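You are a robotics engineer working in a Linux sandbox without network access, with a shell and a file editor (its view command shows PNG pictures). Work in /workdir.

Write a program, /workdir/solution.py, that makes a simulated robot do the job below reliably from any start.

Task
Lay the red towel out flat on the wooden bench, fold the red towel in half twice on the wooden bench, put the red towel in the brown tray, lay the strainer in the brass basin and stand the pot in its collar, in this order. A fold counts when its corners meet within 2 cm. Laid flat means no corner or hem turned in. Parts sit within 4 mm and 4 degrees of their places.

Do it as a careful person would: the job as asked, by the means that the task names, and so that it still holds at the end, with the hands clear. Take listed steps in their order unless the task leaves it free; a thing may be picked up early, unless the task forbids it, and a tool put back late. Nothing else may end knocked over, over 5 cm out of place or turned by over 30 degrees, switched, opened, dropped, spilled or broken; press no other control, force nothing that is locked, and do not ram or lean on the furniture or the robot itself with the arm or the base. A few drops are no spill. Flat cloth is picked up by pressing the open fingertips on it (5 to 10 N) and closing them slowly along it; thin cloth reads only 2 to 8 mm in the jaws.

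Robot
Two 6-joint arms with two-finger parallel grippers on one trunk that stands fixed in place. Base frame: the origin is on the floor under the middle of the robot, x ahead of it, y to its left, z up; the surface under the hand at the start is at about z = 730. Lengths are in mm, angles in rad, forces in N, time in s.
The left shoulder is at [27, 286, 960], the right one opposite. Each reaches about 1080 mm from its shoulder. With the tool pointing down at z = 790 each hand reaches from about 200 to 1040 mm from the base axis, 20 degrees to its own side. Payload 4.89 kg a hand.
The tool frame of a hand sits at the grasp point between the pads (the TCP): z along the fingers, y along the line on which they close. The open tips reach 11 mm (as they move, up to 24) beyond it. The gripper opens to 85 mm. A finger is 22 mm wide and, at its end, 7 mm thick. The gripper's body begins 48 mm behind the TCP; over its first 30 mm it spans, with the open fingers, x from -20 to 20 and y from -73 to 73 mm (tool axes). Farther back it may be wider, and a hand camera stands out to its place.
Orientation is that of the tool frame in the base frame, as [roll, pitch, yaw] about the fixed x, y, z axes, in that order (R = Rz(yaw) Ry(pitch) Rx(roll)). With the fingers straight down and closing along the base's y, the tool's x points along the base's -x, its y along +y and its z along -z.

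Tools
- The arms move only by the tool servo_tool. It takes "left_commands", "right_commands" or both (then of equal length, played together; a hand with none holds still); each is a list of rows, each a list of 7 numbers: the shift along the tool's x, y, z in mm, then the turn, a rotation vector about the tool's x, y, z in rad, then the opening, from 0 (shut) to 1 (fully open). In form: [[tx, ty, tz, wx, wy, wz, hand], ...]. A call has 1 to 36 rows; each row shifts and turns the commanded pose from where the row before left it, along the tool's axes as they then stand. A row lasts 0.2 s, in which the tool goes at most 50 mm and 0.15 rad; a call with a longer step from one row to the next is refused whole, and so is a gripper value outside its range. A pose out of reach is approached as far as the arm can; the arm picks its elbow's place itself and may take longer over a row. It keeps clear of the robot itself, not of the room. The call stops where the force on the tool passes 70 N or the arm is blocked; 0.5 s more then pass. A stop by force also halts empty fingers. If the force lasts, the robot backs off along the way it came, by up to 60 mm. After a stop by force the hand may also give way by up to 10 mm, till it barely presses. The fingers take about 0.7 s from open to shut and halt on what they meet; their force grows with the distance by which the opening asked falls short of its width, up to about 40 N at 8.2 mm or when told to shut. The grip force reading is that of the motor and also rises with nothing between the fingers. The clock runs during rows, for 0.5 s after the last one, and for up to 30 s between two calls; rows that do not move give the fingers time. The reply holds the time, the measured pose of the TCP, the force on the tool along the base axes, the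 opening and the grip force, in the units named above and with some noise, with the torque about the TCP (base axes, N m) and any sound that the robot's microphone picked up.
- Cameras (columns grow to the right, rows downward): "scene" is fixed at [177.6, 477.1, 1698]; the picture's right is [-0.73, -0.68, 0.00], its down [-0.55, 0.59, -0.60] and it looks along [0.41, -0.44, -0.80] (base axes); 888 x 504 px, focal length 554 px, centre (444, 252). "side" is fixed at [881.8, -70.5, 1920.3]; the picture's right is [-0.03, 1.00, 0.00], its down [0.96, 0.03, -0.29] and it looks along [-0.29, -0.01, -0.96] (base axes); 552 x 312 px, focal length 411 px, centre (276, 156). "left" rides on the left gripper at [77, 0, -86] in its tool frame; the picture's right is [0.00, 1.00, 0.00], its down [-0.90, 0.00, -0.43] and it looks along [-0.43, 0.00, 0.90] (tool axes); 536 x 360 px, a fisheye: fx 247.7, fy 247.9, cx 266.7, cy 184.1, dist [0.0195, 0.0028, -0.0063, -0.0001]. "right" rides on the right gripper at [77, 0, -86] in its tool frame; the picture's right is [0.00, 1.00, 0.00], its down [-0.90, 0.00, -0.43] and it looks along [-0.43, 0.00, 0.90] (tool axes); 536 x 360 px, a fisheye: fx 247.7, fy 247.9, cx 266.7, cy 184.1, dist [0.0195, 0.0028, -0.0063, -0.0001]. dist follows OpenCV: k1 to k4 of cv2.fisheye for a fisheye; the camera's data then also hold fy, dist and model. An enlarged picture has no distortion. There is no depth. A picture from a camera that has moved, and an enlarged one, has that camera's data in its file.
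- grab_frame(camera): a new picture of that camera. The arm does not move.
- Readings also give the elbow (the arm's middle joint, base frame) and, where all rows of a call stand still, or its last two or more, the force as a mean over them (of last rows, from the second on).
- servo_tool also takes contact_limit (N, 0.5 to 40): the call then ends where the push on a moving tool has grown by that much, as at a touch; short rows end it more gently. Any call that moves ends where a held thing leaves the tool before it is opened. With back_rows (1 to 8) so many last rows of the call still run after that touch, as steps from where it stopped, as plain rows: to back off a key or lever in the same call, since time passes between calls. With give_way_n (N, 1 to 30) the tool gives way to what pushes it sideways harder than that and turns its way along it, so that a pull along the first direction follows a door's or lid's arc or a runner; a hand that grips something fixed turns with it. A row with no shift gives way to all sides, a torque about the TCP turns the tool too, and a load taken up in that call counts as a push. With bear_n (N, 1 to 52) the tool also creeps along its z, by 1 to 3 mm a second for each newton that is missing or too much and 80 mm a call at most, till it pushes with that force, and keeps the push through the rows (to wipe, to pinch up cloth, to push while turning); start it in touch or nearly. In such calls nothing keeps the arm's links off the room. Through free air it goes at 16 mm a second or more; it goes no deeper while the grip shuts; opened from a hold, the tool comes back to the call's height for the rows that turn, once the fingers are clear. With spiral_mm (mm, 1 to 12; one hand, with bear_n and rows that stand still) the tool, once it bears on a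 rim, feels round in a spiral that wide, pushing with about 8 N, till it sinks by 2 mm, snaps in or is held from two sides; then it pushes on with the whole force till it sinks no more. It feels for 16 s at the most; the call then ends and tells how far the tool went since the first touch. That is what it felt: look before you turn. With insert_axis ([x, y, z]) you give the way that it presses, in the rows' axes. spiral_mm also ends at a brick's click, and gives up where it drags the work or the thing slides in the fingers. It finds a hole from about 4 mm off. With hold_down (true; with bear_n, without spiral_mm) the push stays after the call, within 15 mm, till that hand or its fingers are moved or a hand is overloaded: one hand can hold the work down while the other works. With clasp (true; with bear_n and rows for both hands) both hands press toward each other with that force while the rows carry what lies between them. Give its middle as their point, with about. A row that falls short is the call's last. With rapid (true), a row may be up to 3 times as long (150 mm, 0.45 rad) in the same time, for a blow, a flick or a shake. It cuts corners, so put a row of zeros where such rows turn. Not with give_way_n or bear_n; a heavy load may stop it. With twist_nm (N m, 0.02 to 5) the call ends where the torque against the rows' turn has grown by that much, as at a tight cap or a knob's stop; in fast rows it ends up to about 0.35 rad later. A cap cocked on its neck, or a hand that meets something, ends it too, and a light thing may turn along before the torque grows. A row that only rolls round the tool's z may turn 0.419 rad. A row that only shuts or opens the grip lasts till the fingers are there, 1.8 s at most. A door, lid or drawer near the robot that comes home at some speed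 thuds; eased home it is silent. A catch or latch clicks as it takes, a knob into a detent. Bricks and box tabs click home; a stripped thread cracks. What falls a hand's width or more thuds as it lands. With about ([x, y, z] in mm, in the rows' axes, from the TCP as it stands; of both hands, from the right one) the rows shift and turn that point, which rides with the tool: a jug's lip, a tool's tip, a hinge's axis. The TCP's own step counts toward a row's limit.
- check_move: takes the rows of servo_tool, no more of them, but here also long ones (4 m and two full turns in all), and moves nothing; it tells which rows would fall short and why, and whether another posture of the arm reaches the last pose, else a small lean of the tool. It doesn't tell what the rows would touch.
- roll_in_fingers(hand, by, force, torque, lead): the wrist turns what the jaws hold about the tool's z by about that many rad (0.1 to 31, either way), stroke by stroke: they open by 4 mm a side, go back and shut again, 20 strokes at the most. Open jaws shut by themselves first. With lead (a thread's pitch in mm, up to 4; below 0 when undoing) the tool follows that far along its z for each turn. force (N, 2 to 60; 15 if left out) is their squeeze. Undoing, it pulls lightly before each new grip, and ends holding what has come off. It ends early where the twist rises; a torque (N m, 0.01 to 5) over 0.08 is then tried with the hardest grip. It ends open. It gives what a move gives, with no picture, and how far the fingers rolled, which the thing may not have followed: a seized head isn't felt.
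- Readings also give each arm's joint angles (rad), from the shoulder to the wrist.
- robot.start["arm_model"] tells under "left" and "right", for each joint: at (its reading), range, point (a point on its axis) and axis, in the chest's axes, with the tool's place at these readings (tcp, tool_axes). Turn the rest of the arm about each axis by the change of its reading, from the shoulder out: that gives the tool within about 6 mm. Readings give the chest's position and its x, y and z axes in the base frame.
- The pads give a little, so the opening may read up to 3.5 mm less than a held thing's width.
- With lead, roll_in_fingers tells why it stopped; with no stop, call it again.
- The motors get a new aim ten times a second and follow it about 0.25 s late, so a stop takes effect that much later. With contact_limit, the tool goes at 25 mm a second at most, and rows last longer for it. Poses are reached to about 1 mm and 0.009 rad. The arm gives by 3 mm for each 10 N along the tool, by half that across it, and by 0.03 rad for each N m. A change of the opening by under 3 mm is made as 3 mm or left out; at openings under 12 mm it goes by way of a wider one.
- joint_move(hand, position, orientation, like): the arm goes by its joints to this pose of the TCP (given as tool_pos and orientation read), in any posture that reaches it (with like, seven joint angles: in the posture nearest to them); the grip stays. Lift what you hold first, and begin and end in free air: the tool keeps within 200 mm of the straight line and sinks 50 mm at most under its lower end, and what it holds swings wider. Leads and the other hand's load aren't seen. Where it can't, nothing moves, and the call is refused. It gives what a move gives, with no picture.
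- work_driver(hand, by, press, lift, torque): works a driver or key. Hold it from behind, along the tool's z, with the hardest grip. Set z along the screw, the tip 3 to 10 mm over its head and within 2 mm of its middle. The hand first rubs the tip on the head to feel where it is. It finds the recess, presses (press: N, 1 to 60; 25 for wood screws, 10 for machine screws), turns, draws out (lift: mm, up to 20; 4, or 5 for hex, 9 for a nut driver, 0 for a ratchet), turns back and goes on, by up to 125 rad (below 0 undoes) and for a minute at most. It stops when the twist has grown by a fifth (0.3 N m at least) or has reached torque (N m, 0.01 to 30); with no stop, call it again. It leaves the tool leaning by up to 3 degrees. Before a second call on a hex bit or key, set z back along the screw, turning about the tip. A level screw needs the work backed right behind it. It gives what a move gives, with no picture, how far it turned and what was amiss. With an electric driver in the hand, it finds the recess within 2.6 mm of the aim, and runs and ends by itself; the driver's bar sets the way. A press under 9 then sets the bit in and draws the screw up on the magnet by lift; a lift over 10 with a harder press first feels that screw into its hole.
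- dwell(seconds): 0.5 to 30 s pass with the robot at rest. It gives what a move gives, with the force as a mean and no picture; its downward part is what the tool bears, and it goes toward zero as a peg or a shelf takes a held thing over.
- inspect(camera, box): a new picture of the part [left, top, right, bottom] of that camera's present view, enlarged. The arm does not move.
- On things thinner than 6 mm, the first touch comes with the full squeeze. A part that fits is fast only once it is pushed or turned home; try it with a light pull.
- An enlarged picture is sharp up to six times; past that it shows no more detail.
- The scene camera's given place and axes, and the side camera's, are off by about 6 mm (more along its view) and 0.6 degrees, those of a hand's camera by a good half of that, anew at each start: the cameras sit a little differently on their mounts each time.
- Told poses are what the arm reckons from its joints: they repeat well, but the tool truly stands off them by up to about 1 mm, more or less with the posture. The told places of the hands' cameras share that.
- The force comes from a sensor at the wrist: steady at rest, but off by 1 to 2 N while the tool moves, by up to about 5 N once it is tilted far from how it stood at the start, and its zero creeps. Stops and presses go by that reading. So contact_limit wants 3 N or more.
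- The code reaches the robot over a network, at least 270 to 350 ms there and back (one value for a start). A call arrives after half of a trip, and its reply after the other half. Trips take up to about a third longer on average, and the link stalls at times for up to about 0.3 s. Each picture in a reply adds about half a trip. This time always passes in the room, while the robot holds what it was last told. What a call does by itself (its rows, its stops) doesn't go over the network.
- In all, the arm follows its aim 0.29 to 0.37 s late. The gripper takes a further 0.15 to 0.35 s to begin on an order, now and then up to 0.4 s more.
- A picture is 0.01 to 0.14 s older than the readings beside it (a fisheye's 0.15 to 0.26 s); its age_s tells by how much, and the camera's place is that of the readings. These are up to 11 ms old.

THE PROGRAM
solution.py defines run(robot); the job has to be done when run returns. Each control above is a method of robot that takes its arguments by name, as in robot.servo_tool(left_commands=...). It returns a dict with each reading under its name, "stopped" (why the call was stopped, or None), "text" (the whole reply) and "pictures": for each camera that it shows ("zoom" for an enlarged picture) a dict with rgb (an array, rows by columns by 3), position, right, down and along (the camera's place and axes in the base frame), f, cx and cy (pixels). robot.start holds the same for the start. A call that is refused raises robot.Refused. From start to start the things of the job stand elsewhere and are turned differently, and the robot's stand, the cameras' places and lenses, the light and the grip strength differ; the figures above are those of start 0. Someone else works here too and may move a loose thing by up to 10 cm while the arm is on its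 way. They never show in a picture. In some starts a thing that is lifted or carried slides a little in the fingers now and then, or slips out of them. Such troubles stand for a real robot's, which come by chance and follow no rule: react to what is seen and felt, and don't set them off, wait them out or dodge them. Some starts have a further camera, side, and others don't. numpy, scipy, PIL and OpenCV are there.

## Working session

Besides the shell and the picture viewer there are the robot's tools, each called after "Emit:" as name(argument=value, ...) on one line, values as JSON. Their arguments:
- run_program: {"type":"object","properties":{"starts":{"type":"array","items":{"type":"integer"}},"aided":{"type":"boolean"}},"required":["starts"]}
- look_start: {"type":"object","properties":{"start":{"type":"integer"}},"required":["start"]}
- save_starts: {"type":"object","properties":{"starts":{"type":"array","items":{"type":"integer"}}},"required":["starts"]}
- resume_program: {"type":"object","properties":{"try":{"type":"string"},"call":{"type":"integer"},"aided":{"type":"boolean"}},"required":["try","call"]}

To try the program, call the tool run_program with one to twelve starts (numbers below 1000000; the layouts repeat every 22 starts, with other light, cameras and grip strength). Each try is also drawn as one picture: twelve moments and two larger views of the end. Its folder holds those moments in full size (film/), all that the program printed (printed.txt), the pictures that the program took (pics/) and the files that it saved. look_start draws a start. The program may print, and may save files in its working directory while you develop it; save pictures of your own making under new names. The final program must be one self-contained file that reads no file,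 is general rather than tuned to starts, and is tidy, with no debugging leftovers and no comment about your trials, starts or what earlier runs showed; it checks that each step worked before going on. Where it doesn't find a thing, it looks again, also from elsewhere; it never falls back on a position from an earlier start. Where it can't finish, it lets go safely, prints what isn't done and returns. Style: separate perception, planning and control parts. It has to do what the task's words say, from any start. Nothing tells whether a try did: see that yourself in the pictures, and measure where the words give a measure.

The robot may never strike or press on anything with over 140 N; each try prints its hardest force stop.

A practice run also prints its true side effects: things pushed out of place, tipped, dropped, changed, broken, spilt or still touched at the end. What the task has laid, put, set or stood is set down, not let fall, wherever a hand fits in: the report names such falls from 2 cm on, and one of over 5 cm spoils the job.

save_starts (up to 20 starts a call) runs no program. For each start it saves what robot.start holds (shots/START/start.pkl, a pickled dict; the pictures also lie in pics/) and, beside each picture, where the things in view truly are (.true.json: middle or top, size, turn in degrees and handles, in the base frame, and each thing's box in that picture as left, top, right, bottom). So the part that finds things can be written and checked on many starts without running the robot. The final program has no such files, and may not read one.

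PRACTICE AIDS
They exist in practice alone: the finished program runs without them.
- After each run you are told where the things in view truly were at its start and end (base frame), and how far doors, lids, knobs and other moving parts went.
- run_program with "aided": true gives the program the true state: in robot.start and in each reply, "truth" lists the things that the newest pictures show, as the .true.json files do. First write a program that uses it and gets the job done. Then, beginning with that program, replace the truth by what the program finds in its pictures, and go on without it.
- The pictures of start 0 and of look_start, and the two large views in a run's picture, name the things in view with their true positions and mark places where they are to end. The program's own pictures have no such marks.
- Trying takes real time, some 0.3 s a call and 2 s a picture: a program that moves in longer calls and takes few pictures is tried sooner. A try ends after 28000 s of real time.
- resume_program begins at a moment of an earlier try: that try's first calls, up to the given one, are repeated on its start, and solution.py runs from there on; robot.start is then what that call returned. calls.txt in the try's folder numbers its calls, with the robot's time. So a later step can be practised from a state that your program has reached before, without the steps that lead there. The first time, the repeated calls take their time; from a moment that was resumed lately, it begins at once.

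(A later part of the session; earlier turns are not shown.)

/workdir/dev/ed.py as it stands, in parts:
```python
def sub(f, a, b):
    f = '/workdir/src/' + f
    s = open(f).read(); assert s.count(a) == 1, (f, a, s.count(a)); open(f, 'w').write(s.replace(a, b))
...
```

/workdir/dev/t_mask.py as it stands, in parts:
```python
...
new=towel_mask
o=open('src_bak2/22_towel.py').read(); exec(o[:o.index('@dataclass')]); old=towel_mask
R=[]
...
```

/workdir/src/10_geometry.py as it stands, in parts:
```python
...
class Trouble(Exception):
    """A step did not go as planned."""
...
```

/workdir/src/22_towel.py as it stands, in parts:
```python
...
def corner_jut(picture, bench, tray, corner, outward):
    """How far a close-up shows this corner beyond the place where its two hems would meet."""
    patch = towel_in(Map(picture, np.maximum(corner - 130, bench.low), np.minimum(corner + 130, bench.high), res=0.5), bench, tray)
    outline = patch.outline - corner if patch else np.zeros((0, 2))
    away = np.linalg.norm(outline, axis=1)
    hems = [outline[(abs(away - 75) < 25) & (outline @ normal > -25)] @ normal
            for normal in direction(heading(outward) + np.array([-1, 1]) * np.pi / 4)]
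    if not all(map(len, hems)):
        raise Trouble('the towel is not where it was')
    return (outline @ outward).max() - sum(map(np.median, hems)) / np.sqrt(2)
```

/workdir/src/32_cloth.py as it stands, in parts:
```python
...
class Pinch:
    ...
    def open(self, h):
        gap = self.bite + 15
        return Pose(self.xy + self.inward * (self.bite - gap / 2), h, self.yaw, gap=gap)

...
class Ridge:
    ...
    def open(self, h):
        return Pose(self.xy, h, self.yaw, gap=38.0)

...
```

```bash
cd /workdir; cat src/60_brass.py src/70_run.py; cat dev/lim3.py dev/debug.py dev/mk.sh
```

```text
# ---------------------------------------------------------------------------
# The job: the brass parts
# ---------------------------------------------------------------------------

class BrassWork:
    """The right hand does all of this."""

    def __init__(self, arms, eyes, scene):
        self.arms, self.eyes, self.scene, self.parts = arms, eyes, scene, scene.parts
        self.calibrated = False

    def pose(self):
        return self.arms.pose('right')

    def go(self, *poses, step=44.0, rows=1, **options):
        return self.arms.go(*(Leg({'right': pose}, step, rows) for pose in poses), **options)

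    def others(self, *parts):
        return [other for other in self.parts.values() if all(other.clearance(part.xy) > 0 for part in parts)]

    def pictures_of(self, part):
        pictures, middle = [], part.on_axis(part.height / 2)
        for pose in side_views(part, self.others(part), self.scene.bench):
            self.go(pose)
            pictures.append(self.eyes.close_up('right', middle + 1.5 * (part.surface() - middle)))
        return pictures

    def measured(self, part, pictures, least=0.4, may_be_upset=False):
        best = fit_part(part, pictures)
        if best.share < least and may_be_upset:
            best = max((fit_part(guess, pictures) for guess in upsets(part)), key=lambda fit: fit.share)
        if best.share < least:
            raise Trouble(f'the {part.name} is not where it was')
        return best.part

    def hover(self, grip):
        """Bring the open hand near this grip and take a picture from there."""
        over = grip.backed(55)
        self.go(over.but(h=max(over.h, 145)), over)
        return self.eyes.frame('right')

    def calibrate(self):
        strainer = self.parts['strainer']
        pictures = [*self.pictures_of(strainer), self.hover(grip_pose(strainer, self.others(strainer)))]
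        self.go(self.pose().but(h=145))
        fit = fit_part(strainer, pictures, with_mount=True)
        if fit.share < 0.5 or np.linalg.norm(fit.mount[:3]) > 20:
            raise Trouble('the strainer is not where it was')
        self.parts['strainer'], self.calibrated = fit.part, True
        self.eyes.mount['right'] += fit.mount

    def grip(self, part, pose):
        width = 2 * part.profile[-1][0]
        if self.go(pose, step=5, contact_limit=6):
            raise Trouble(f'the fingers met the {part.name} from above')
        self.go(pose.but(gap=width), pose.but(gap=width, squeeze=True), rows=3)
        if abs(self.arms.opening('right') - width) > 5:
            raise Trouble(f'the {part.name} was not caught')

    def lift(self, part, z):
        """Raise the held part till its foot is at z, and level it. Returns where it then is."""
        start = self.pose()
        goal = replace(part, foot=np.array([*part.foot[:2], z]), lean=np.zeros(2))
        self.go(start.shifted([0, 0, (z - part.foot[2]) / 2]), pose_to_set(part, start, goal), step=20)
        return carried(part, start, self.pose())

    def carry(self, part, pose, others):
        start = self.pose()
        places = [*way_round(start.xy, pose.xy, part.radius, others), pose.xy]
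        self.go(*(start.but(xy=xy) for xy in places), pose, step=25)

    def lower(self, pose):
        if not self.go(pose, step=3, contact_limit=5):
            raise Trouble('there is nothing to set the part on')

    def let_go(self):
        pose = self.pose().but(gap=80.0, squeeze=False)
        self.go(pose.backed(5), rows=4)
        self.go(pose.backed(50), pose.backed(50).but(h=max(pose.h + 50, 145)))

    def stand_up(self, pot):
        grip, *turning = righting(pot)
        self.measured(pot, [self.hover(grip)])
        self.grip(pot, grip)
        self.go(*(pose.but(gap=self.pose().gap, squeeze=True) for pose in turning), step=20)
        self.lower(self.pose().shifted([0, 0, -35]))
        self.let_go()

    def held_above(self, part, z):
        """Lift the part and see how it sits in the fingers. One picture cannot tell a slight lean."""
        seen = self.measured(self.lift(part, z), [self.eyes.frame('right')])
        if np.hypot(*seen.lean) < 0.07:
            seen = seen.put(seen.middle, (0, 0))
        return self.lift(seen, z) if seen.foot[2] < z - 5 else seen

    def set_into(self, part, base, others):
        depth = base.height - base.seat
        held = self.held_above(part, base.surface()[:, 2].max() + 4 + part.height - part.grip)
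        seated = pose_to_set(held, self.pose(), part.seated_in(base))
        self.carry(part, seated.backed(depth + 6), others)
        if not still_there(self.parts['basin'], self.eyes.frame('right')):
            raise Trouble('the basin is not where it was')
        for pose in round_about(seated):
            self.go(pose.backed(depth + 6), step=5)
            self.lower(pose.backed(-7))
            if self.pose().h < seated.h + depth / 2:
                return self.let_go()
            self.go(self.pose().backed(6), step=5)
        raise Trouble(f'the {part.name} would not go into the {base.name}')

    def check_seat(self, part):
        """Look at the part in its place. If it sits askew, grip it again."""
        basin = self.parts['basin']
        pictures = self.pictures_of(basin if part is STRAINER else place_of(part, basin))
        goal = place_of(part, self.measured(basin, pictures, 0.2))
        fit = (fit_collar if part is STRAINER else fit_part)(goal, pictures)
        if fit.share < 0.2:
            raise Trouble(f'the {part.name} is not seen in its place')
        self.parts[part.name] = fit.part
        if dist(fit.part.foot, goal.foot) > 3.2 or dist(fit.part.lean, goal.lean) > 0.06:
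            grip = grip_pose(fit.part, [])
            self.hover(grip)
            self.grip(part, grip)
            raise Trouble(f'the {part.name} sits askew')

    def try_to_stack(self, part):
        self.scene.find_parts(*{BASIN, part, POT})
        if not self.calibrated:
            self.calibrate()
        pictures = self.pictures_of(self.parts['basin'])
        basin = self.parts['basin'] = self.measured(self.parts['basin'], pictures)
        base = basin if part is STRAINER else fit_collar(place_of(STRAINER, basin), pictures).part
        pictures = self.pictures_of(self.parts[part.name])
        loose = self.measured(self.parts[part.name], pictures, may_be_upset=True)
        if np.hypot(*loose.lean) > 0.8:
            self.stand_up(loose)
            raise Trouble(f'the {part.name} had fallen over')
        grip, others = grip_pose(loose, self.others(loose)), self.others(loose, base)
        loose = self.measured(loose, [*pictures, self.hover(grip)])
        self.grip(loose, grip)
        taken = self.pose()
        try:
            self.set_into(loose, base, others)
            self.check_seat(part)
        except Trouble:
            if self.pose().squeeze and self.arms.holds('right', 20):
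                self.go(self.pose().backed(25), step=10)
                self.carry(part, taken.backed(35), others)
                self.lower(taken.backed(-15))
            raise

    def stack(self, part):
        retry(7, partial(self.try_to_stack, part), self.let_go)


# ---------------------------------------------------------------------------
# The job as a whole
# ---------------------------------------------------------------------------

def run(robot):
    arms = Arms(robot)
    eyes = Eyes(robot, arms)
    scene = Scene(arms, eyes)
    brass = BrassWork(arms, eyes, scene)
    steps = [('finding the things', scene.survey),
             ('folding the towel and putting it in the tray', lambda: TowelWork(arms, eyes, scene).do()),
             ('laying the strainer in the basin', partial(brass.stack, STRAINER)),
             ('standing the pot in its collar', partial(brass.stack, POT))]
    for done, (_, step) in enumerate(steps):
        try:
            step()
        except Trouble as trouble:
            print(f'Stopped: {trouble}. Not done: ' + '; '.join(name for name, _ in steps[done:]) + '.')
            return
def near(w, xy, yaw, hand='left', d=130, lean=.55):
    a = w.arms; P = Pose(np.zeros(2), 0, yaw, lean*direction(yaw))
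    ray = P.axes() @ unit([-.12, 0, 1]); P = P.shifted(np.array([*xy, 735]) - (d+75)*ray - P.camera())
    a.go({**w.parked, hand: P.but(h=P.h+60)}, {hand: P}); SPY.tag = 'z'; return w.eyes.close_up(hand, circle(xy, 45, 5))
_go = Arms.go
def _go2(self, *legs, **k):
    if SPY.tag == 'fold_again' and len(legs) == 8:
        hand = next(iter(legs[1].goals)); _go(self, *legs[:4]); pic(hand, [117, 70, 417, 290], 'rdy'); r = _go(self, *legs[4:]); pic(hand, [117, 70, 417, 290], 'held'); SPY.tag = 'fold_again'; return r
    return _go(self, *legs, **k)
Arms.go = _go2
_step = TowelWork.step
def _limited(self):
    if SPY.state['time'] > TMAX and not self.folds: raise RuntimeError('time')
    return _step(self)
TowelWork.step = _limited
TMAX = 450

# ---- development hooks ----
import pickle, time
class Spy:
    def __init__(s, robot):
        s.r = robot; s.start = robot.start; s.Refused = robot.Refused; s.n = 0; s.truth = {}; s.state = robot.start; s.tag = ''; s.log = open('log.txt', 'w'); s.t0 = time.time(); s.note(robot.start)
        for cam in ('left', 'right', 'scene'):
            if cam not in s.start.setdefault('pictures', {}):
                o = robot.grab_frame(camera=cam); s.start['pictures'].update(o['pictures'])
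                for t in o.get('truth') or []: s.truth[t['name']] = t
        if 'left_tool_pos' not in s.start:
            o = robot.dwell(seconds=.5); s.start.update({k: v for k, v in o.items() if k != 'pictures'})
    def note(s, o):
        for t in o.get('truth') or []: s.truth[t['name']] = t
        if 'left_tool_pos' in o: s.state = o
        for k, p in (o.get('pictures') or {}).items():
            if o is s.start: break
            s.n += 1
            pickle.dump(dict(p, truth=dict(s.truth), state={k: v for k, v in s.state.items() if k not in ('pictures', 'truth')}), open(f'p{s.n:03d}_{s.tag}.pkl', 'wb'))
            t = s.truth.get('red towel', {})
            s.say(f'pic {s.n} {s.tag}', np.array(t.get('own_corners', []), int).tolist(), t.get('lies_open'), t.get('top_z'))
        return o
    def say(s, *a): print(*a, file=s.log, flush=True)
    def __getattr__(s, name):
        def call(**k):
            o = s.note(getattr(s.r, name)(**k))
            if name == 'servo_tool':
                ex = ' | '.join(l[:260] for l in o['text'].split('\n') if not l.startswith(('left_', 'right_', 'time', 'chest', 'left joints', 'right joints', 'truth')))
                s.say(f"  [{time.time()-s.t0:.0f}] t={o['time']}", *[f"{h[0]} {np.round(np.array(o[h+'_tool_pos'])-[0,0,730],1).tolist()} F{o[h+'_wrist_force']} g{o[h+'_finger_gap']}" for h in HANDS if h+'_commands' in k], ex)
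            if name == 'servo_tool' and 'reach' in o['text']: s.say('   joints', o['left_joint angles'], o['right_joint angles'])
            if name == 'dwell': s.say('  dwell', o['left_finger_gap'], o['right_finger_gap'])
            if name == 'check_move': s.say('check', o['text'][:400].replace('\n', ' | '))
            return o
        return call
_run = run
def run(robot):
    global SPY
    SPY = Spy(robot)
    try: _run(SPY)
    except Exception as e:
        import traceback; SPY.say(traceback.format_exc()); print('EXC', repr(e)[:150])
def corners(): return np.array(SPY.truth['red towel']['own_corners'])
def pic(cam, box=None, tag=''):
    SPY.tag = tag
    o = SPY.grab_frame(camera=cam) if box is None else SPY.inspect(camera=cam, box=[int(v) for v in box])
    return next(iter(o['pictures'].values()))
def _tagged(cls, names):
    for n in names:
        def mk(f, n):
            def g(self, *a, **k):
                SPY.tag = n; SPY.say('==', n)
                try: return f(self, *a, **k)
                except Trouble as e: SPY.tag = n+'X'; SPY.say('!!', n, e); raise
            return g
        if hasattr(cls, n): setattr(cls, n, mk(getattr(cls, n), n))
_tagged(TowelWork, ['trail', 'spread', 'stroke', 'curls', 'fold_once', 'fold_again', 'stow'])

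_tagged(BrassWork, ['try_to_stack', 'calibrate', 'grip', 'set_into', 'check_seat', 'stand_up'])
_tagged(Scene, ['find_bench', 'find_tray', 'find_parts'])
_NAMES = {'basin': 'brass basin', 'strainer': 'brass strainer', 'pot': 'brass water pot'}
def _fit(f):
    def g(part, pictures, **k):
        r = f(part, pictures, **k); q = r.part; t = SPY.truth.get(_NAMES[q.name]); c = q.on_axis(q.height/2)
        SPY.say('fit', q.name, len(pictures), c.round(1), 'lean', np.degrees(q.lean).round(1), 'dfoot', (q.foot-part.foot).round(1), 'share %.2f' % r.share, t and ((c-t['centre']).round(1).tolist(), t['tilt']))
        return r
    return g
fit_part, fit_collar = _fit(fit_part), _fit(fit_collar)

_ei = Eyes.__init__
def _eyes_init(self, *a): _ei(self, *a); SPY.truth['mount'] = self.mount
Eyes.__init__ = _eyes_init
_tagged(TowelWork, ['calibrate', 'recover'])
def _bench(f):
    def g(self):
        f(self); b = self.bench
        SPY.truth.setdefault('wooden bench', {'top': [*(b.low + b.high) / 2, 730]})
    return g
Scene.find_bench = _bench(Scene.find_bench)

def _logged(name, show):
    f = globals()[name]
    def g(*a, **k):
        r = f(*a, **k); SPY.say('--', name, show(r, *a)); return r
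    globals()[name] = g
_ch = TowelWork.corner_faults
def _heights(self, towel):
    SPY.tag = 'curls'; SPY.say('== curls'); r = _ch(self, towel)
    K = np.array(SPY.truth.get('red towel', {}).get('own_corners', np.zeros((4, 3))))
    SPY.say('-- corner_heights', r[0].round(1).tolist(), [int(K[np.argmin(np.linalg.norm(K[:, :2]-c, axis=1)), 2]-730) for c in towel.corners()], r[1].round(1).tolist(), towel.corners().round().tolist(), round(heading(towel.axes()[0]), 3)); return r
TowelWork.corner_faults = _heights
_logged('tidying', lambda r, t: (len(r), is_folded(t, 2)))
_logged('is_folded', lambda r, t, n: (n, r, t.size().round(), round(t.share, 3), round(Checks(t, 1).disorder(), 3)))
_logged('read_sheet', lambda r, t: (round(t.share, 2), r and [(int(f.depth), int(np.degrees(heading(f.outward))), 'T' * any(f is g for g in r.flaps_on_top())) for f in r.flaps]))
#!/bin/bash
cd /workdir; cat src/*.py "$@" dev/debug.py > solution.py; python3 -m py_compile solution.py
```

```bash
cd /workdir; cat dev/ed.py; python3 - <<'E'
exec(open('/workdir/dev/ed.py').read())
sub('22_towel', """    if not all(map(len, hems)):
        raise Trouble('the towel is not where it was')
    return (outline @ outward).max() - sum(map(np.median, hems)) / np.sqrt(2)
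""", """    return (outline @ outward).max() - sum(map(np.median, hems)) / np.sqrt(2) if all(map(len, hems)) else 0.0
""")
sub('22_towel', '''"""How far a close-up shows this corner beyond the place where its two hems would meet."""''', '''"""How far a close-up shows this corner beyond the place where its two hems would meet; 0 without both hems."""''')
E
sed -n 85,112p src/32_cloth.py; dev/mk.sh dev/lim3.py; python3 dev/summ2.py | head -22; cat dev/st.py dev/s.sh
```

```text
def sub(f, a, b):
    f = '/workdir/src/' + f
    s = open(f).read(); assert s.count(a) == 1, (f, a, s.count(a)); open(f, 'w').write(s.replace(a, b))
def between(f, a, b, new):
    f = '/workdir/src/' + f
    s = open(f).read(); assert s.count(a) == 1, (f, a, s.count(a)); i = s.index(a); j = s.index(b, i + 1) if b else len(s); open(f, 'w').write(s[:i] + new + s[j:])
    """A pinch on the towel's face, as far as can be from the tray's rim and from the brass parts."""
    places = towel.view.xy[towel.view.morph(towel.mask, cv2.MORPH_ERODE, 15)]
    room = np.min([abs(scene.tray.clearance(places)), *(part.clearance(places) for part in scene.parts.values())], 0)
    return Pinch(places[np.argmax(np.minimum(room, 70) - places[:, 0] / 100)] - [12, 0], direction(0.0), 42.0).turned(-0.5)


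def trail_path(hand, spot):
    """Hang the towel from one hand, away from the tray, and draw it out along the bench; its tail is then a corner."""
    start, end = (spot + [[80, -225], [-70, 245]])[::SIDE[hand]]
    way = unit(end - start)
    top = Pose(start, 520, 0.0, (0.0, -SIDE[hand]), 0.0)
    return [Leg({hand: top}), Leg({hand: top}, rows=2), Leg({hand: top.but(xy=start + 80 * way, h=440)}, step=30),
            Leg({hand: top.but(xy=end, h=12, lean=-TRAIL * way)}, step=35)]


class Spread:
    """Hang the towel between both hands before the bench, and draw it up over the edge, which wipes it smooth."""

    def __init__(self, pinches, spot, middle):
        self.spot = spot
        turned_over = perp(unit(2 * middle - pinches[0].xy - pinches[1].xy))

        def cost(pair):
            left, right = (pinch.xy for pinch in pair)
            return (right - left) @ (0.2 * turned_over + [0, 1]) + 20 * (too_far('left', left) + too_far('right', right))

        given = dict(zip(HANDS, min(permutations(pinches), key=cost)))
        turn = wrap(np.pi / 2 - heading(given['left'].xy - given['right'].xy))
0 [581, 152, 1004] [378, -630, 1019] B [728, -120] T [654, 333] tray [451, -402] bas [680, -301] str [707, -528] pot [827, -356] [0, 0, 0]
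1 [546, 123, 984] [517, -431, 1087] B [728, -270] T [614, 176] tray [455, -458] bas [698, -500] str [824, -709] pot [838, -556] [0, 0, 0]
2 [607, 106, 1036] [321, -707, 1010] B [678, -270] T [581, 140] tray [416, -580] bas [656, -464] str [655, -636] pot [812, -636] [0, 0, 0]
3 [555, 77, 1066] [341, -701, 1014] B [678, -270] T [548, 148] tray [410, -521] bas [643, -453] str [672, -623] pot [804, -517] [0, 0, 0]
4 [506, 313, 1089] [686, -211, 1012] B [828, -20] T [759, 406] tray [549, -268] bas [783, -236] str [791, -408] pot [932, -419] [0, 0, 0]
5 [585, 176, 1055] [649, -371, 1038] B [628, -170] T [515, 289] tray [355, -435] bas [586, -349] str [646, -577] pot [743, -405] [0, 0, 0]
6 [551, 100, 1006] [368, -703, 1028] B [678, -270] T [550, 152] tray [420, -506] bas [657, -364] str [648, -606] pot [810, -588] [0, 0, 0]
7 [472, -35, 1002] [479, -543, 1020] B [628, -370] T [537, 93] tray [343, -623] bas [590, -547] str [601, -719] pot [723, -694] [0, 0, 0]
8 [589, 121, 1065] [570, -498, 1009] B [678, -270] T [627, 179] tray [401, -517] bas [622, -408] str [714, -660] pot [821, -514] [0, 0, 9]
9 [643, 70, 990] [339, -694, 1033] B [728, -270] T [589, 153] tray [451, -518] bas [705, -394] str [690, -613] pot [826, -633] [0, 0, 0]
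10 [523, 199, 1073] [511, -353, 1072] B [678, -170] T [560, 224] tray [404, -455] bas [641, -263] str [698, -571] pot [798, -407] [5, 0, 0]
11 [557, 48, 1050] [340, -741, 1001] B [678, -320] T [530, 144] tray [418, -618] bas [637, -505] str [643, -744] pot [758, -595] [0, 0, 0]
12 [559, 36, 1020] [331, -728, 985] B [728, -320] T [595, 97] tray [456, -517] bas [679, -539] str [680, -711] pot [834, -720] [0, 0, 0]
13 [560, -18, 1005] [416, -858, 989] B [678, -320] T [591, 122] tray [399, -509] bas [655, -453] str [634, -756] pot [774, -618] [0, 4, 0]
14 [473, -39, 1008] [318, -734, 986] B [628, -320] T [494, 95] tray [362, -573] bas [592, -478] str [586, -686] pot [744, -608] [0, 0, 0]
15 [557, 55, 1023] [642, -479, 1052] B [678, -270] T [558, 185] tray [399, -504] bas [629, -437] str [658, -650] pot [813, -542] [0, 0, 13]
16 [649, 132, 1001] [635, -390, 1091] B [678, -170] T [547, 225] tray [419, -445] bas [645, -373] str [640, -529] pot [827, -474] [0, 0, 13]
17 [557, 60, 1027] [555, -477, 1075] B [728, -270] T [575, 161] tray [453, -531] bas [701, -401] str [707, -705] pot [872, -617] [0, 4, 11]
18 [560, 0, 1078] [536, -592, 1004] B [628, -270] T [496, 198] tray [374, -524] bas [606, -479] str [604, -651] pot [742, -665] [0, 0, 0]
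19 [560, 30, 1076] [162, -778, 1003] B [678, -370] T [622, 61] tray [391, -663] bas [657, -512] str [628, -723] pot [787, -681] [0, 0, 0]
20 [645, 37, 1013] [611, -520, 1066] B [628, -320] T [521, 123] tray [371, -543] bas [591, -486] str [617, -677] pot [779, -635] [0, 0, 13]
21 [550, 105, 1055] [351, -681, 984] B [728, -220] T [590, 205] tray [448, -450] bas [704, -419] str [717, -655] pot [860, -576] [0, 0, 0]
import sys,re,numpy as np
from itertools import combinations
S=lambda v:str(np.asarray(v).tolist()).replace(' ','')
for d in sys.argv[1:]:
    print(d[5:],end=' '); idx=None; last=None; t=0
    for l in open(d+'/log.txt'):
        m=re.search(r' t=([\d.]+)',l)
        if m: t=float(m[1])
        if l.startswith('!!'): print(' {'+l.strip()[3:90]+'} ',end='')
        if l.startswith('pic') and '[[' in l: last=np.array(eval(l[l.index('[['):l.index(']]')+2]))-[0,0,730]; tail=l[l.index(']]')+2:].split()
        if l.startswith('== '):
            n=l[3:].strip(); print({'trail':'t','spread':'S','stroke':'k','curls':'c','recover':'R','stow':' STOW','try_to_stack':' B','stand_up':'U','shear':'D'}.get(n,''),end='')
            if n=='fold_once':
                K=last; c=K[:,:2]-K[:,:2].mean(0); idx=[np.argmax(c@s) for s in ([-1,-1],[1,-1],[1,1],[-1,1])]; print(f'\n  t={t:.0f} flat z',S(K[idx,2]),'h',S(cf[0]),'in',S(cf[2]),end='')
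        if l.startswith('-- corner_h'): cf=[np.array(eval(x))[[0,2,3,1]].round().astype(int) for x in re.findall(r'\[[^\[\]]*\]',l)[:3]]
        if l.startswith('-- is_folded'):
            r=re.sub(r'np\.\w+\(|array\(|[()]|np\.| |_','',l[13:].strip()).replace('.,',',').replace('.]',']'); K=last[idx]
            if r[0]=='1': print(' f1 R',S(K[0]-K[1]),'L',S(K[3]-K[2]),r[2:],end=' ')
            else: print('\n   f2',*[k+S(K[:,i]-(K[2,i] if i<2 else 0)) for i,k in enumerate('xyz')],'P%.0f D%.0f'%tuple(max(np.linalg.norm((a-b)[:n]) for a,b in combinations(K,2)) for n in (2,3)),r[2:],end=' ')
    print(f' end t={t:.0f}')
#!/bin/bash
cd /workdir; python3 dev/st.py "$@" | sed -e 's/stopped in row [0-9]* //g; s/the held thing left the tool[^}]*/SLIP/g; s/the cloth was not caught/MISS/g; s/the force on the tool passed[^}]*/FORCE/g; s/ hand)://g; s/{try_to_stack ([^}]*}//g' | cut -c1-${W:-400}Traceback (most recent call last):
  File "<stdin>", line 2, in <module>
  File "<string>", line 3, in sub
FileNotFoundError: [Errno 2] No such file or directory: '/workdir/src/22_towel'
```

```bash
cd /workdir; python3 - <<'E'
exec(open('/workdir/dev/ed.py').read())
sub('22_towel.py', """    if not all(map(len, hems)):
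        raise Trouble('the towel is not where it was')
    return (outline @ outward).max() - sum(map(np.median, hems)) / np.sqrt(2)
""", """    return (outline @ outward).max() - sum(map(np.median, hems)) / np.sqrt(2) if all(map(len, hems)) else 0.0
""")
sub('22_towel.py', '''"""How far a close-up shows this corner beyond the place where its two hems would meet."""''', '''"""How far a close-up shows this corner beyond the place where its two hems would meet; 0 without both hems."""''')
E
dev/mk.sh dev/lim3.py
```

```text
(no output)
```

Emit:
run_program(starts=[242,243,244,245,246,247,248,249,250,251,252,253], aided=true)

```text
start 242: the program ran to its end; ended at 798 s after 307 calls; force stops 0; side effects: none; picture: runs/121_start242/film.png
truly, at the start (base frame, mm): red towel middle [654.0, 334.0, 752.0], its own corners [[706.0, 233.0, 731.0], [629.0, 354.0, 731.0], [566.0, 313.0, 731.0], [742.0, 354.0, 731.0]], 20% lying open; wooden bench top [728.0, -120.0, 730.0], turned 90.0 degrees; towel tray top [451.0, -402.0, 735.0], turned -88.0 degrees; brass basin middle [680.0, -301.0, 755.0], turned -90.0 degrees; brass strainer middle [707.0, -528.0, 744.0], turned 36.0 degrees; brass water pot middle [827.0, -356.0, 783.0], turned 158.0 degrees; reed mat middle [728.0, -385.0, 732.0], turned -90.0 degrees; brown tray middle [451.0, -402.0, 741.0], turned -88.0 degrees
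truly, at the end (base frame, mm): red towel middle [446.0, -397.0, 738.0], its own corners [[371.0, -302.0, 746.0], [375.0, -298.0, 736.0], [376.0, -297.0, 738.0], [374.0, -298.0, 746.0]], 25% lying open; wooden bench top [728.0, -120.0, 730.0], turned 90.0 degrees; towel tray top [451.0, -401.0, 735.0], turned -88.0 degrees; brass basin middle [681.0, -303.0, 755.0], turned -89.0 degrees; brass strainer middle [681.0, -303.0, 776.0], turned 33.0 degrees; brass water pot middle [681.0, -304.0, 818.0], turned 158.0 degrees; brown tray middle [451.0, -401.0, 741.0], turned -88.0 degrees; reed mat middle [728.0, -385.0, 732.0], turned -90.0 degrees

start 243: the program ran to its end; ended at 451 s after 146 calls; force stops 0; side effects: none; picture: runs/121_start243/film.png
truly, at the start (base frame, mm): red towel middle [614.0, 176.0, 750.0], its own corners [[720.0, 119.0, 731.0], [576.0, 183.0, 731.0], [566.0, 117.0, 733.0], [693.0, 232.0, 731.0]], 21% lying open; wooden bench top [728.0, -270.0, 730.0], turned 90.0 degrees; towel tray top [455.0, -458.0, 735.0], turned -96.0 degrees; brass basin middle [698.0, -500.0, 755.0], turned -78.0 degrees; brass strainer middle [824.0, -709.0, 744.0], turned -58.0 degrees; brass water pot middle [838.0, -556.0, 783.0], turned -78.0 degrees; brown tray middle [455.0, -458.0, 741.0], turned -96.0 degrees
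truly, at the end (base frame, mm): red towel middle [648.0, 34.0, 735.0], its own corners [[672.0, -142.0, 733.0], [583.0, 224.0, 744.0], [586.0, 236.0, 747.0], [594.0, -78.0, 733.0]], 45% lying open; wooden bench top [728.0, -270.0, 730.0], turned 90.0 degrees; towel tray top [455.0, -458.0, 735.0], turned -96.0 degrees; brass basin middle [698.0, -500.0, 755.0], turned -78.0 degrees; brass strainer middle [824.0, -709.0, 744.0], turned -58.0 degrees; brass water pot middle [838.0, -556.0, 783.0], turned -78.0 degrees; brown tray middle [455.0, -458.0, 741.0], turned -96.0 degrees; reed mat middle [763.0, -572.0, 732.0], turned -78.0 degrees
EXC RuntimeError('time')

start 244: the program ran to its end; ended at 465 s after 149 calls; force stops 0; side effects: none; picture: runs/121_start244/film.png
truly, at the start (base frame, mm): red towel middle [581.0, 140.0, 752.0], its own corners [[664.0, 48.0, 731.0], [549.0, 151.0, 733.0], [505.0, 90.0, 731.0], [643.0, 190.0, 731.0]], 20% lying open; wooden bench top [678.0, -270.0, 730.0], turned 90.0 degrees; towel tray top [416.0, -580.0, 735.0], turned -85.0 degrees; brass basin middle [656.0, -464.0, 755.0], turned -90.0 degrees; brass strainer middle [655.0, -636.0, 744.0], turned -90.0 degrees; brass water pot middle [812.0, -636.0, 783.0], turned -158.0 degrees; brown tray middle [416.0, -580.0, 741.0], turned -85.0 degrees; reed mat middle [705.0, -548.0, 732.0], turned -90.0 degrees
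truly, at the end (base frame, mm): red towel middle [554.0, 30.0, 731.0], its own corners [[757.0, -103.0, 744.0], [361.0, -119.0, 742.0], [344.0, 168.0, 733.0], [745.0, 171.0, 743.0]], 98% lying open; wooden bench top [678.0, -270.0, 730.0], turned 90.0 degrees; towel tray top [416.0, -580.0, 735.0], turned -85.0 degrees; brass basin middle [656.0, -464.0, 755.0], turned -90.0 degrees; brass strainer middle [655.0, -636.0, 744.0], turned -90.0 degrees; brass water pot middle [812.0, -636.0, 783.0], turned -158.0 degrees; reed mat middle [705.0, -548.0, 732.0], turned -90.0 degrees
EXC RuntimeError('time')

start 245: the program ran to its end; ended at 547 s after 165 calls; force stops 0; side effects: none; picture: runs/121_start245/film.png
truly, at the start (base frame, mm): red towel middle [548.0, 148.0, 754.0], its own corners [[661.0, 100.0, 731.0], [511.0, 152.0, 732.0], [493.0, 77.0, 731.0], [599.0, 225.0, 731.0]], 20% lying open; wooden bench top [678.0, -270.0, 730.0], turned 90.0 degrees; towel tray top [410.0, -521.0, 735.0], turned -92.0 degrees; brass basin middle [643.0, -453.0, 755.0], turned -80.0 degrees; brass strainer middle [672.0, -623.0, 744.0], turned -80.0 degrees; brass water pot middle [804.0, -517.0, 783.0], turned -36.0 degrees; brown tray middle [410.0, -521.0, 741.0], turned -92.0 degrees
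truly, at the end (base frame, mm): red towel middle [624.0, -146.0, 746.0], its own corners [[582.0, -171.0, 731.0], [610.0, -104.0, 731.0], [613.0, -151.0, 731.0], [598.0, -150.0, 731.0]], 21% lying open; wooden bench top [678.0, -270.0, 730.0], turned 90.0 degrees; towel tray top [410.0, -520.0, 735.0], turned -92.0 degrees; brass basin middle [643.0, -453.0, 755.0], turned -80.0 degrees; brass strainer middle [672.0, -623.0, 744.0], turned -80.0 degrees; brass water pot middle [804.0, -517.0, 783.0], turned -36.0 degrees; reed mat middle [705.0, -527.0, 732.0], turned -80.0 degrees; brown tray middle [410.0, -520.0, 741.0], turned -92.0 degrees
EXC RuntimeError('time')

start 246: the program ran to its end; ended at 752 s after 251 calls; force stops 0; side effects: none; picture: runs/121_start246/film.png
truly, at the start (base frame, mm): red towel middle [759.0, 406.0, 752.0], its own corners [[857.0, 356.0, 731.0], [729.0, 414.0, 731.0], [708.0, 335.0, 731.0], [822.0, 490.0, 731.0]], 21% lying open; wooden bench top [828.0, -20.0, 730.0], turned 90.0 degrees; towel tray top [549.0, -268.0, 735.0], turned -92.0 degrees; brass basin middle [783.0, -236.0, 755.0], turned -86.0 degrees; brass strainer middle [791.0, -408.0, 744.0], turned -86.0 degrees; brass water pot middle [932.0, -419.0, 783.0], turned -165.0 degrees; dish cloth middle [179.0, -879.0, 911.0], its own corners [[332.0, -718.0, 911.0], [29.0, -726.0, 911.0], [32.0, -1030.0, 911.0], [334.0, -1022.0, 911.0]], 100% lying open; brown tray middle [549.0, -268.0, 741.0], turned -92.0 degrees
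truly, at the end (base frame, mm): red towel middle [542.0, -267.0, 739.0], its own corners [[471.0, -170.0, 750.0], [473.0, -165.0, 739.0], [472.0, -165.0, 741.0], [475.0, -165.0, 745.0]], 26% lying open; wooden bench top [828.0, -20.0, 730.0], turned 90.0 degrees; towel tray top [549.0, -270.0, 735.0], turned -92.0 degrees; brass basin middle [783.0, -236.0, 755.0], turned -86.0 degrees; brass strainer middle [783.0, -237.0, 776.0], turned -86.0 degrees; brass water pot middle [782.0, -236.0, 818.0], turned -165.0 degrees; brown tray middle [549.0, -270.0, 741.0], turned -92.0 degrees; reed mat middle [836.0, -317.0, 732.0], turned -86.0 degrees

start 247: the program ran to its end; ended at 571 s after 212 calls; force stops 0; side effects: none; picture: runs/121_start247/film.png
truly, at the start (base frame, mm): red towel middle [515.0, 289.0, 749.0], its own corners [[575.0, 185.0, 731.0], [491.0, 306.0, 733.0], [421.0, 238.0, 731.0], [623.0, 323.0, 731.0]], 22% lying open; wooden bench top [628.0, -170.0, 730.0], turned 90.0 degrees; towel tray top [355.0, -435.0, 735.0], turned -87.0 degrees; brass basin middle [586.0, -349.0, 755.0], turned -90.0 degrees; brass strainer middle [646.0, -577.0, 744.0], turned 117.0 degrees; brass water pot middle [743.0, -405.0, 783.0], turned 146.0 degrees; reed mat middle [634.0, -433.0, 732.0], turned -90.0 degrees; brown tray middle [355.0, -435.0, 741.0], turned -87.0 degrees
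truly, at the end (base frame, mm): red towel middle [353.0, -434.0, 739.0], its own corners [[271.0, -340.0, 736.0], [288.0, -345.0, 749.0], [293.0, -324.0, 741.0], [273.0, -342.0, 741.0]], 27% lying open; wooden bench top [628.0, -170.0, 730.0], turned 90.0 degrees; towel tray top [355.0, -437.0, 735.0], turned -87.0 degrees; brass basin middle [587.0, -348.0, 755.0], turned -90.0 degrees; brass strainer middle [587.0, -348.0, 776.0], turned 124.0 degrees; brass water pot middle [586.0, -347.0, 818.0], turned 147.0 degrees; brown tray middle [355.0, -437.0, 741.0], turned -87.0 degrees; reed mat middle [634.0, -433.0, 732.0], turned -90.0 degrees

start 248: the program ran to its end; ended at 468 s after 166 calls; force stops 0; side effects: none; picture: runs/121_start248/film.png
truly, at the start (base frame, mm): red towel middle [550.0, 152.0, 754.0], its own corners [[662.0, 118.0, 731.0], [517.0, 151.0, 731.0], [504.0, 60.0, 731.0], [590.0, 235.0, 731.0]], 21% lying open; wooden bench top [678.0, -270.0, 730.0], turned 90.0 degrees; towel tray top [420.0, -506.0, 735.0], turned -89.0 degrees; brass basin middle [657.0, -364.0, 755.0], turned 4.0 degrees; brass strainer middle [648.0, -606.0, 744.0], turned -87.0 degrees; brass water pot middle [810.0, -588.0, 783.0], turned -93.0 degrees; reed mat middle [694.0, -516.0, 732.0], turned -87.0 degrees; brown tray middle [420.0, -506.0, 741.0], turned -89.0 degrees
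truly, at the end (base frame, mm): red towel middle [413.0, -508.0, 739.0], its own corners [[338.0, -406.0, 743.0], [344.0, -411.0, 741.0], [344.0, -410.0, 738.0], [338.0, -420.0, 748.0]], 26% lying open; wooden bench top [678.0, -270.0, 730.0], turned 90.0 degrees; towel tray top [420.0, -505.0, 735.0], turned -89.0 degrees; brass basin middle [657.0, -364.0, 755.0], turned 4.0 degrees; brass strainer middle [657.0, -364.0, 776.0], turned -87.0 degrees; brass water pot middle [657.0, -363.0, 818.0], turned -98.0 degrees; brown tray middle [420.0, -505.0, 741.0], turned -89.0 degrees; reed mat middle [694.0, -516.0, 732.0], turned -87.0 degrees

start 249: the program ran to its end; ended at 466 s after 153 calls; force stops 0; side effects: none; picture: runs/121_start249/film.png
truly, at the start (base frame, mm): red towel middle [537.0, 93.0, 750.0], its own corners [[608.0, -2.0, 731.0], [509.0, 106.0, 731.0], [470.0, 49.0, 731.0], [627.0, 148.0, 731.0]], 23% lying open; wooden bench top [628.0, -370.0, 730.0], turned 90.0 degrees; towel tray top [343.0, -623.0, 735.0], turned -91.0 degrees; brass basin middle [590.0, -547.0, 755.0], turned -86.0 degrees; brass strainer middle [601.0, -719.0, 744.0], turned -86.0 degrees; brass water pot middle [723.0, -694.0, 783.0], turned -177.0 degrees; brown tray middle [343.0, -623.0, 741.0], turned -91.0 degrees; reed mat middle [645.0, -627.0, 732.0], turned -86.0 degrees
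truly, at the end (base frame, mm): red towel middle [547.0, 5.0, 736.0], its own corners [[577.0, -83.0, 731.0], [496.0, 195.0, 731.0], [492.0, 206.0, 743.0], [567.0, -78.0, 731.0]], 43% lying open; wooden bench top [628.0, -370.0, 730.0], turned 90.0 degrees; towel tray top [342.0, -611.0, 735.0], turned -92.0 degrees; brass basin middle [590.0, -547.0, 755.0], turned -86.0 degrees; brass strainer middle [601.0, -719.0, 744.0], turned -86.0 degrees; brass water pot middle [723.0, -694.0, 783.0], turned -177.0 degrees; reed mat middle [645.0, -627.0, 732.0], turned -86.0 degrees; brown tray middle [342.0, -611.0, 741.0], turned -92.0 degrees
EXC RuntimeError('time')

start 250: the program ran to its end; ended at 545 s after 166 calls; force stops 0; side effects: none; picture: runs/121_start250/film.png
truly, at the start (base frame, mm): red towel middle [627.0, 179.0, 750.0], its own corners [[725.0, 111.0, 731.0], [591.0, 185.0, 731.0], [567.0, 113.0, 731.0], [698.0, 251.0, 731.0]], 22% lying open; wooden bench top [678.0, -270.0, 730.0], turned 90.0 degrees; towel tray top [401.0, -517.0, 735.0], turned -91.0 degrees; brass basin middle [622.0, -408.0, 755.0], turned -179.0 degrees; brass strainer middle [714.0, -660.0, 744.0], turned -8.0 degrees; brass water pot middle [821.0, -514.0, 781.0], turned 123.0 degrees; brown tray middle [401.0, -517.0, 741.0], turned -91.0 degrees
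truly, at the end (base frame, mm): red towel middle [569.0, 43.0, 731.0], its own corners [[710.0, 240.0, 745.0], [704.0, -151.0, 741.0], [422.0, -164.0, 734.0], [425.0, 247.0, 731.0]], 99% lying open; wooden bench top [678.0, -270.0, 730.0], turned 90.0 degrees; towel tray top [401.0, -517.0, 735.0], turned -91.0 degrees; brass basin middle [630.0, -413.0, 755.0], turned 171.0 degrees; brass strainer middle [714.0, -660.0, 744.0], turned -8.0 degrees; brass water pot middle [821.0, -514.0, 781.0], turned 123.0 degrees; reed mat middle [678.0, -535.0, 732.0], turned -90.0 degrees
EXC RuntimeError('time')

start 251: the program ran to its end; ended at 466 s after 167 calls; force stops 0; side effects: none; picture: runs/121_start251/film.png
truly, at the start (base frame, mm): red towel middle [589.0, 153.0, 752.0], its own corners [[663.0, 59.0, 731.0], [564.0, 172.0, 733.0], [507.0, 108.0, 731.0], [686.0, 178.0, 731.0]], 20% lying open; wooden bench top [728.0, -270.0, 730.0], turned 90.0 degrees; towel tray top [451.0, -518.0, 735.0], turned -92.0 degrees; brass basin middle [705.0, -394.0, 755.0], turned -30.0 degrees; brass strainer middle [690.0, -613.0, 744.0], turned -91.0 degrees; brass water pot middle [826.0, -633.0, 783.0], turned -2.0 degrees; brown tray middle [451.0, -518.0, 741.0], turned -92.0 degrees
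truly, at the end (base frame, mm): red towel middle [454.0, -517.0, 739.0], its own corners [[399.0, -412.0, 739.0], [404.0, -401.0, 741.0], [394.0, -410.0, 743.0], [397.0, -412.0, 736.0]], 26% lying open; wooden bench top [728.0, -270.0, 730.0], turned 90.0 degrees; towel tray top [451.0, -520.0, 735.0], turned -92.0 degrees; brass basin middle [705.0, -394.0, 755.0], turned -30.0 degrees; brass strainer middle [705.0, -394.0, 776.0], turned -91.0 degrees; brass water pot middle [705.0, -393.0, 818.0], turned -2.0 degrees; brown tray middle [451.0, -520.0, 741.0], turned -92.0 degrees; reed mat middle [728.0, -535.0, 732.0], turned -90.0 degrees

start 252: the program ran to its end; ended at 456 s after 147 calls; force stops 0; side effects: none; picture: runs/121_start252/film.png
truly, at the start (base frame, mm): red towel middle [560.0, 224.0, 750.0], its own corners [[678.0, 197.0, 731.0], [531.0, 227.0, 731.0], [512.0, 123.0, 731.0], [642.0, 304.0, 731.0]], 23% lying open; wooden bench top [678.0, -170.0, 730.0], turned 90.0 degrees; towel tray top [404.0, -455.0, 735.0], turned -88.0 degrees; brass basin middle [641.0, -263.0, 754.0], turned -62.0 degrees; brass strainer middle [698.0, -571.0, 744.0], turned 106.0 degrees; brass water pot middle [798.0, -407.0, 783.0], turned 74.0 degrees; brown tray middle [404.0, -455.0, 741.0], turned -88.0 degrees
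truly, at the end (base frame, mm): red towel middle [584.0, 185.0, 740.0], its own corners [[511.0, 398.0, 735.0], [591.0, 98.0, 745.0], [601.0, -52.0, 748.0], [586.0, 232.0, 731.0]], 35% lying open; wooden bench top [678.0, -170.0, 730.0], turned 90.0 degrees; towel tray top [404.0, -455.0, 735.0], turned -88.0 degrees; brass basin middle [641.0, -263.0, 754.0], turned -62.0 degrees; brass strainer middle [698.0, -571.0, 744.0], turned 106.0 degrees; brass water pot middle [798.0, -407.0, 783.0], turned 74.0 degrees; brown tray middle [404.0, -455.0, 741.0], turned -88.0 degrees; reed mat middle [678.0, -435.0, 732.0], turned -90.0 degrees
EXC RuntimeError('time')

start 253: the program ran to its end; ended at 522 s after 165 calls; force stops 0; side effects: none; picture: runs/121_start253/film.png
truly, at the start (base frame, mm): red towel middle [530.0, 144.0, 754.0], its own corners [[632.0, 108.0, 731.0], [500.0, 148.0, 732.0], [485.0, 63.0, 731.0], [608.0, 206.0, 731.0]], 19% lying open; wooden bench top [678.0, -320.0, 730.0], turned 90.0 degrees; towel tray top [418.0, -618.0, 735.0], turned -90.0 degrees; brass basin middle [637.0, -505.0, 755.0], turned -93.0 degrees; brass strainer middle [643.0, -744.0, 744.0], turned 63.0 degrees; brass water pot middle [758.0, -595.0, 783.0], turned -93.0 degrees; reed mat middle [681.0, -591.0, 732.0], turned -93.0 degrees; brown tray middle [418.0, -618.0, 741.0], turned -90.0 degrees
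truly, at the end (base frame, mm): red towel middle [566.0, 34.0, 731.0], its own corners [[708.0, 242.0, 731.0], [699.0, -154.0, 743.0], [421.0, -175.0, 731.0], [426.0, 237.0, 740.0]], 98% lying open; wooden bench top [678.0, -320.0, 730.0], turned 90.0 degrees; towel tray top [418.0, -618.0, 735.0], turned -90.0 degrees; brass basin middle [637.0, -505.0, 755.0], turned -93.0 degrees; brass strainer middle [643.0, -744.0, 744.0], turned 63.0 degrees; brass water pot middle [758.0, -595.0, 783.0], turned -93.0 degrees; reed mat middle [681.0, -591.0, 732.0], turned -93.0 degrees
EXC RuntimeError('time')
```

```bash
cd /workdir; W=600 dev/s.sh runs/121_*; for r in runs/121_*; do echo $r; grep -h 'corner_heights' $r/log.txt | sed 's/\[\[.*//' ; done
```

```text
121_start242 tSSSSkckcSkc
  t=362 flat z [1,1,10,1] h [0,0,5,0] in [2,-2,0,3] f1 R [2,3,3] L [3,1,2] True,[153,424],0.528,0.006 
   f2 x[0,-4,0,1] y[-1,-2,0,1] z[12,13,1,4] P6 D13 True,[155,212],0.27,0.0 k
   f2 x[0,-5,0,1] y[1,-1,0,1] z[10,11,1,3] P6 D11 True,[155,212],0.27,0.001  STOW
   f2 x[-1,-4,0,1] y[0,-4,0,1] z[16,16,6,8] P7 D11 True,[157,220],0.284,0.005  B {set_into the strainer would not go into the basin}  {try_to_stack the strainer would not go into the basin}  B {set_into the strainer would not go into the basin}  {try_to_stack the strainer would not go into the basin}  B B end t=798
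121_start243 ttSkkckcSkkc
  t=309 flat z [1,3,1,4] h [0,1,0,2] in [3,0,3,0] f1 R [1,0,1] L [0,0,2] True,[152,410],0.508,0.005  {fold_again the two plies were not caught} R f1 R [-3,20,4] L [0,0,2] True,[152,400],0.491,0.02  {fold_again the end of the strip does not lie on the rim} RtS end t=451
121_start244 tttSSkkckRSkSkckcS end t=465
121_start245 tSSkkSkckcSkc
  t=385 flat z [1,6,8,5] h [-1,1,8,3] in [2,-1,-1,-1] f1 R [1,2,3] L [0,0,4] True,[152,420],0.521,0.004 
   f2 x[1,3,0,-1] y[-1,-3,0,0] z[14,14,7,9] P5 D8 True,[152,212],0.264,0.015 k
   f2 x[1,3,0,0] y[0,1,0,1] z[13,14,6,8] P3 D9 True,[152,211],0.263,0.008  STOW
   f2 x[2,0,0,0] y[-1,-4,0,1] z[20,20,11,13] P5 D10 False,[155,231],0.28,0.013 t end t=547
121_start246 tttSSkc
  t=246 flat z [1,4,2,5] h [-1,2,2,2] in [2,-2,1,-1] f1 R [0,2,2] L [2,0,7] True,[151,411],0.505,0.01 
   f2 x[13,-53,0,2] y[0,-165,0,-1] z[20,-72,6,13] P178 D200 False,[283,222],0.337,0.118 ttSSkc
  t=477 flat z [1,2,1,6] h [0,0,1,4] in [6,0,0,-1] f1 R [1,7,6] L [3,3,3] True,[153,419],0.514,0.005 
   f2 x[6,3,0,3] y[-1,-5,0,3] z[11,18,3,7] P8 D16 True,[151,210],0.26,0.006 k
   f2 x[3,0,0,1] y[1,-3,0,3] z[10,16,4,6] P6 D12 True,[149,210],0.26,0.007  STOW
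   f2 x[2,-2,0,-1] y[0,-5,0,0] z[15,20,9,11] P6 D12 True,[156,216],0.275,0.013  B B end t=752
121_start247 ttSSkc
  t=213 flat z [1,12,9,2] h [2,1,5,-1] in [2,1,-4,4] f1 R [-4,-3,10] L [3,-5,6] True,[152,420],0.521,0.01 
   f2 x[34,11,0,1] y[12,-19,0,-5] z[8,21,1,7] P39 D41 False,[152,214],0.263,0.113 k
   f2 x[26,14,0,0] y[12,-11,0,-4] z[3,15,1,6] P31 D31 True,[153,220],0.273,0.043  STOW
   f2 x[22,17,0,2] y[16,-5,0,-2] z[11,19,6,11] P27 D28 True,[162,221],0.287,0.027  B {set_into the strainer would not go into the basin}  {try_to_stack the strainer would not go into the basin}  B B end t=570
121_start248 tSSSkc
  t=216 flat z [1,7,1,6] h [0,7,1,-2] in [1,10,4,3] f1 R [-4,-9,3] L [0,-2,4] True,[153,424],0.527,0.003 
   f2 x[-6,0,0,0] y[6,-7,0,0] z[10,16,4,7] P14 D16 True,[157,215],0.27,0.002 k
   f2 x[-7,-6,0,0] y[5,-1,0,-1] z[7,14,3,5] P9 D13 True,[156,214],0.269,0.003  STOW
   f2 x[-6,-6,0,0] y[4,-10,0,-1] z[13,18,8,11] P14 D15 True,[160,220],0.28,0.015  B B end t=467
121_start249 tSSkRSkckcSkc
  t=372 flat z [1,3,9,1] h [-1,2,6,0] in [2,-2,-1,2] f1 R [-2,3,1] L [2,-1,4] True,[150,412],0.503,0.005  {fold_again the two plies were not caught} R f1 R [-1,2,1] L [2,-1,4] True,[150,404],0.493,0.027  {fold_again the end of the strip does not lie on the rim} Rt end t=466
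121_start250 ttttSSS {spread MISS} RSkS {spread MISS} RkSkSkckcS end t=545
121_start251 ttSSkc
  t=211 flat z [1,4,10,3] h [0,2,4,2] in [3,0,-1,-1] f1 R [-1,3,3] L [3,1,7] True,[155,416],0.514,0.009 
   f2 x[9,7,0,3] y[12,5,0,1] z[7,10,1,5] P15 D16 True,[151,212],0.262,0.005 k
   f2 x[6,4,0,1] y[12,10,0,1] z[6,8,1,4] P13 D14 True,[151,212],0.262,0.005  STOW
   f2 x[7,-3,0,2] y[11,2,0,0] z[11,13,6,9] P13 D14 True,[155,216],0.27,0.006  B B end t=465
121_start252 ttS {spread a pose was out of reach} RS {spread a pose was out of reach} RS {spread a pose was out of reach} RtS {spread a pose was out of reach} RS {spread a pose was out of reach} RS {spread a pose was out of reach} RtS {spread a pose was out of reach} Rt end t=456
121_start253 ttSSkkkSkSkckcSkckcS end t=522
runs/121_start242
-- corner_heights [1.9, -0.8, 16.1, 6.8] [4, 1, 18, 10] [0.2, 2.7, -0.3, -1.6] 
-- corner_heights [2.0, -0.7, 16.1, 6.0] [4, 1, 18, 10] [0.4, 2.7, -1.4, -0.9] 
-- corner_heights [-0.2, 0.2, -0.4, 5.2] [1, 1, 1, 10] [2.1, 2.7, -1.8, 0.1] 
runs/121_start243
-- corner_heights [1.0, 15.5, 4.0, -5.1] [1, 19, 6, 1] [0.5, 3.6, -2.3, 2.5] 
-- corner_heights [1.1, 15.2, 3.7, -4.3] [1, 19, 6, 1] [0.4, 3.1, -2.5, 2.5] 
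-- corner_heights [0.5, 2.4, 0.9, 0.3] [1, 4, 3, 1] [2.7, -0.5, 0.4, 3.4] 
runs/121_start244
-- corner_heights [-1.1, 26.3, 3.6, 3.9] [1, 28, 10, 7] [0.7, 0.3, 8.2, 4.3] 
-- corner_heights [-0.7, 0.5, 5.7, -2.9] [3, 1, 6, 1] [17.8, 5.4, 13.1, 1.1] 
-- corner_heights [-6.3, 0.7, 4.7, -2.9] [1, 1, 6, 1] [19.1, 5.3, 8.5, 1.5] 
runs/121_start245
-- corner_heights [1.3, 4.3, 9.0, 0.4] [2, 9, 13, 2] [-0.0, 2.4, -1.2, -2.1] 
-- corner_heights [2.1, 4.5, 9.2, -0.0] [2, 9, 12, 2] [0.4, 2.5, -1.1, -1.6] 
-- corner_heights [-0.9, 3.1, 0.9, 7.6] [1, 5, 6, 8] [2.4, -1.3, -0.9, -1.2] 
runs/121_start246
-- corner_heights [-1.0, 2.5, 2.4, 2.2] [1, 5, 4, 2] [2.1, -1.3, -1.7, 0.9] 
-- corner_heights [-0.5, 4.3, 0.1, 0.8] [1, 6, 2, 1] [6.0, -0.9, -0.5, 0.5] 
runs/121_start247
-- corner_heights [1.8, -0.9, 0.9, 5.0] [1, 2, 12, 9] [1.6, 4.1, 1.0, -4.2] 
runs/121_start248
-- corner_heights [-0.5, -1.8, 7.3, 0.7] [1, 6, 7, 1] [1.4, 2.6, 9.8, 4.1] 
runs/121_start249
-- corner_heights [2.8, -1.0, 12.1, -0.2] [5, 1, 16, 1] [1.7, 3.1, 1.6, -1.4] 
-- corner_heights [3.5, -1.5, 13.2, -0.1] [5, 1, 17, 1] [1.9, 3.1, -2.1, -1.1] 
-- corner_heights [-0.6, 0.1, 2.3, 6.1] [1, 1, 3, 9] [1.8, 1.9, -1.5, -1.1] 
runs/121_start250
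-- corner_heights [0.3, -1.0, 2.6, 15.5] [1, 1, 3, 17] [2.3, 2.5, -3.2, 0.1] 
-- corner_heights [0.3, -0.9, 2.7, 14.4] [1, 1, 3, 17] [2.3, 2.5, -3.2, 0.9] 
runs/121_start251
-- corner_heights [-0.4, 1.6, 2.3, 4.1] [1, 3, 4, 10] [2.7, -0.7, 0.0, -1.1] 
runs/121_start252
runs/121_start253
-- corner_heights [-2.7, 2.9, 12.2, -1.6] [1, 4, 17, 1] [4.4, 0.2, 3.9, -1.0] 
-- corner_heights [-1.5, 3.3, 11.7, -1.6] [1, 4, 17, 1] [4.7, 0.3, 3.4, -1.0] 
-- corner_heights [0.8, 13.8, 5.1, 2.1] [1, 10, 8, 1] [3.2, -3.7, -2.1, 3.8] 
-- corner_heights [0.7, 13.2, 4.6, 2.5] [1, 9, 8, 1] [3.2, -4.4, -1.8, 3.9] 
```

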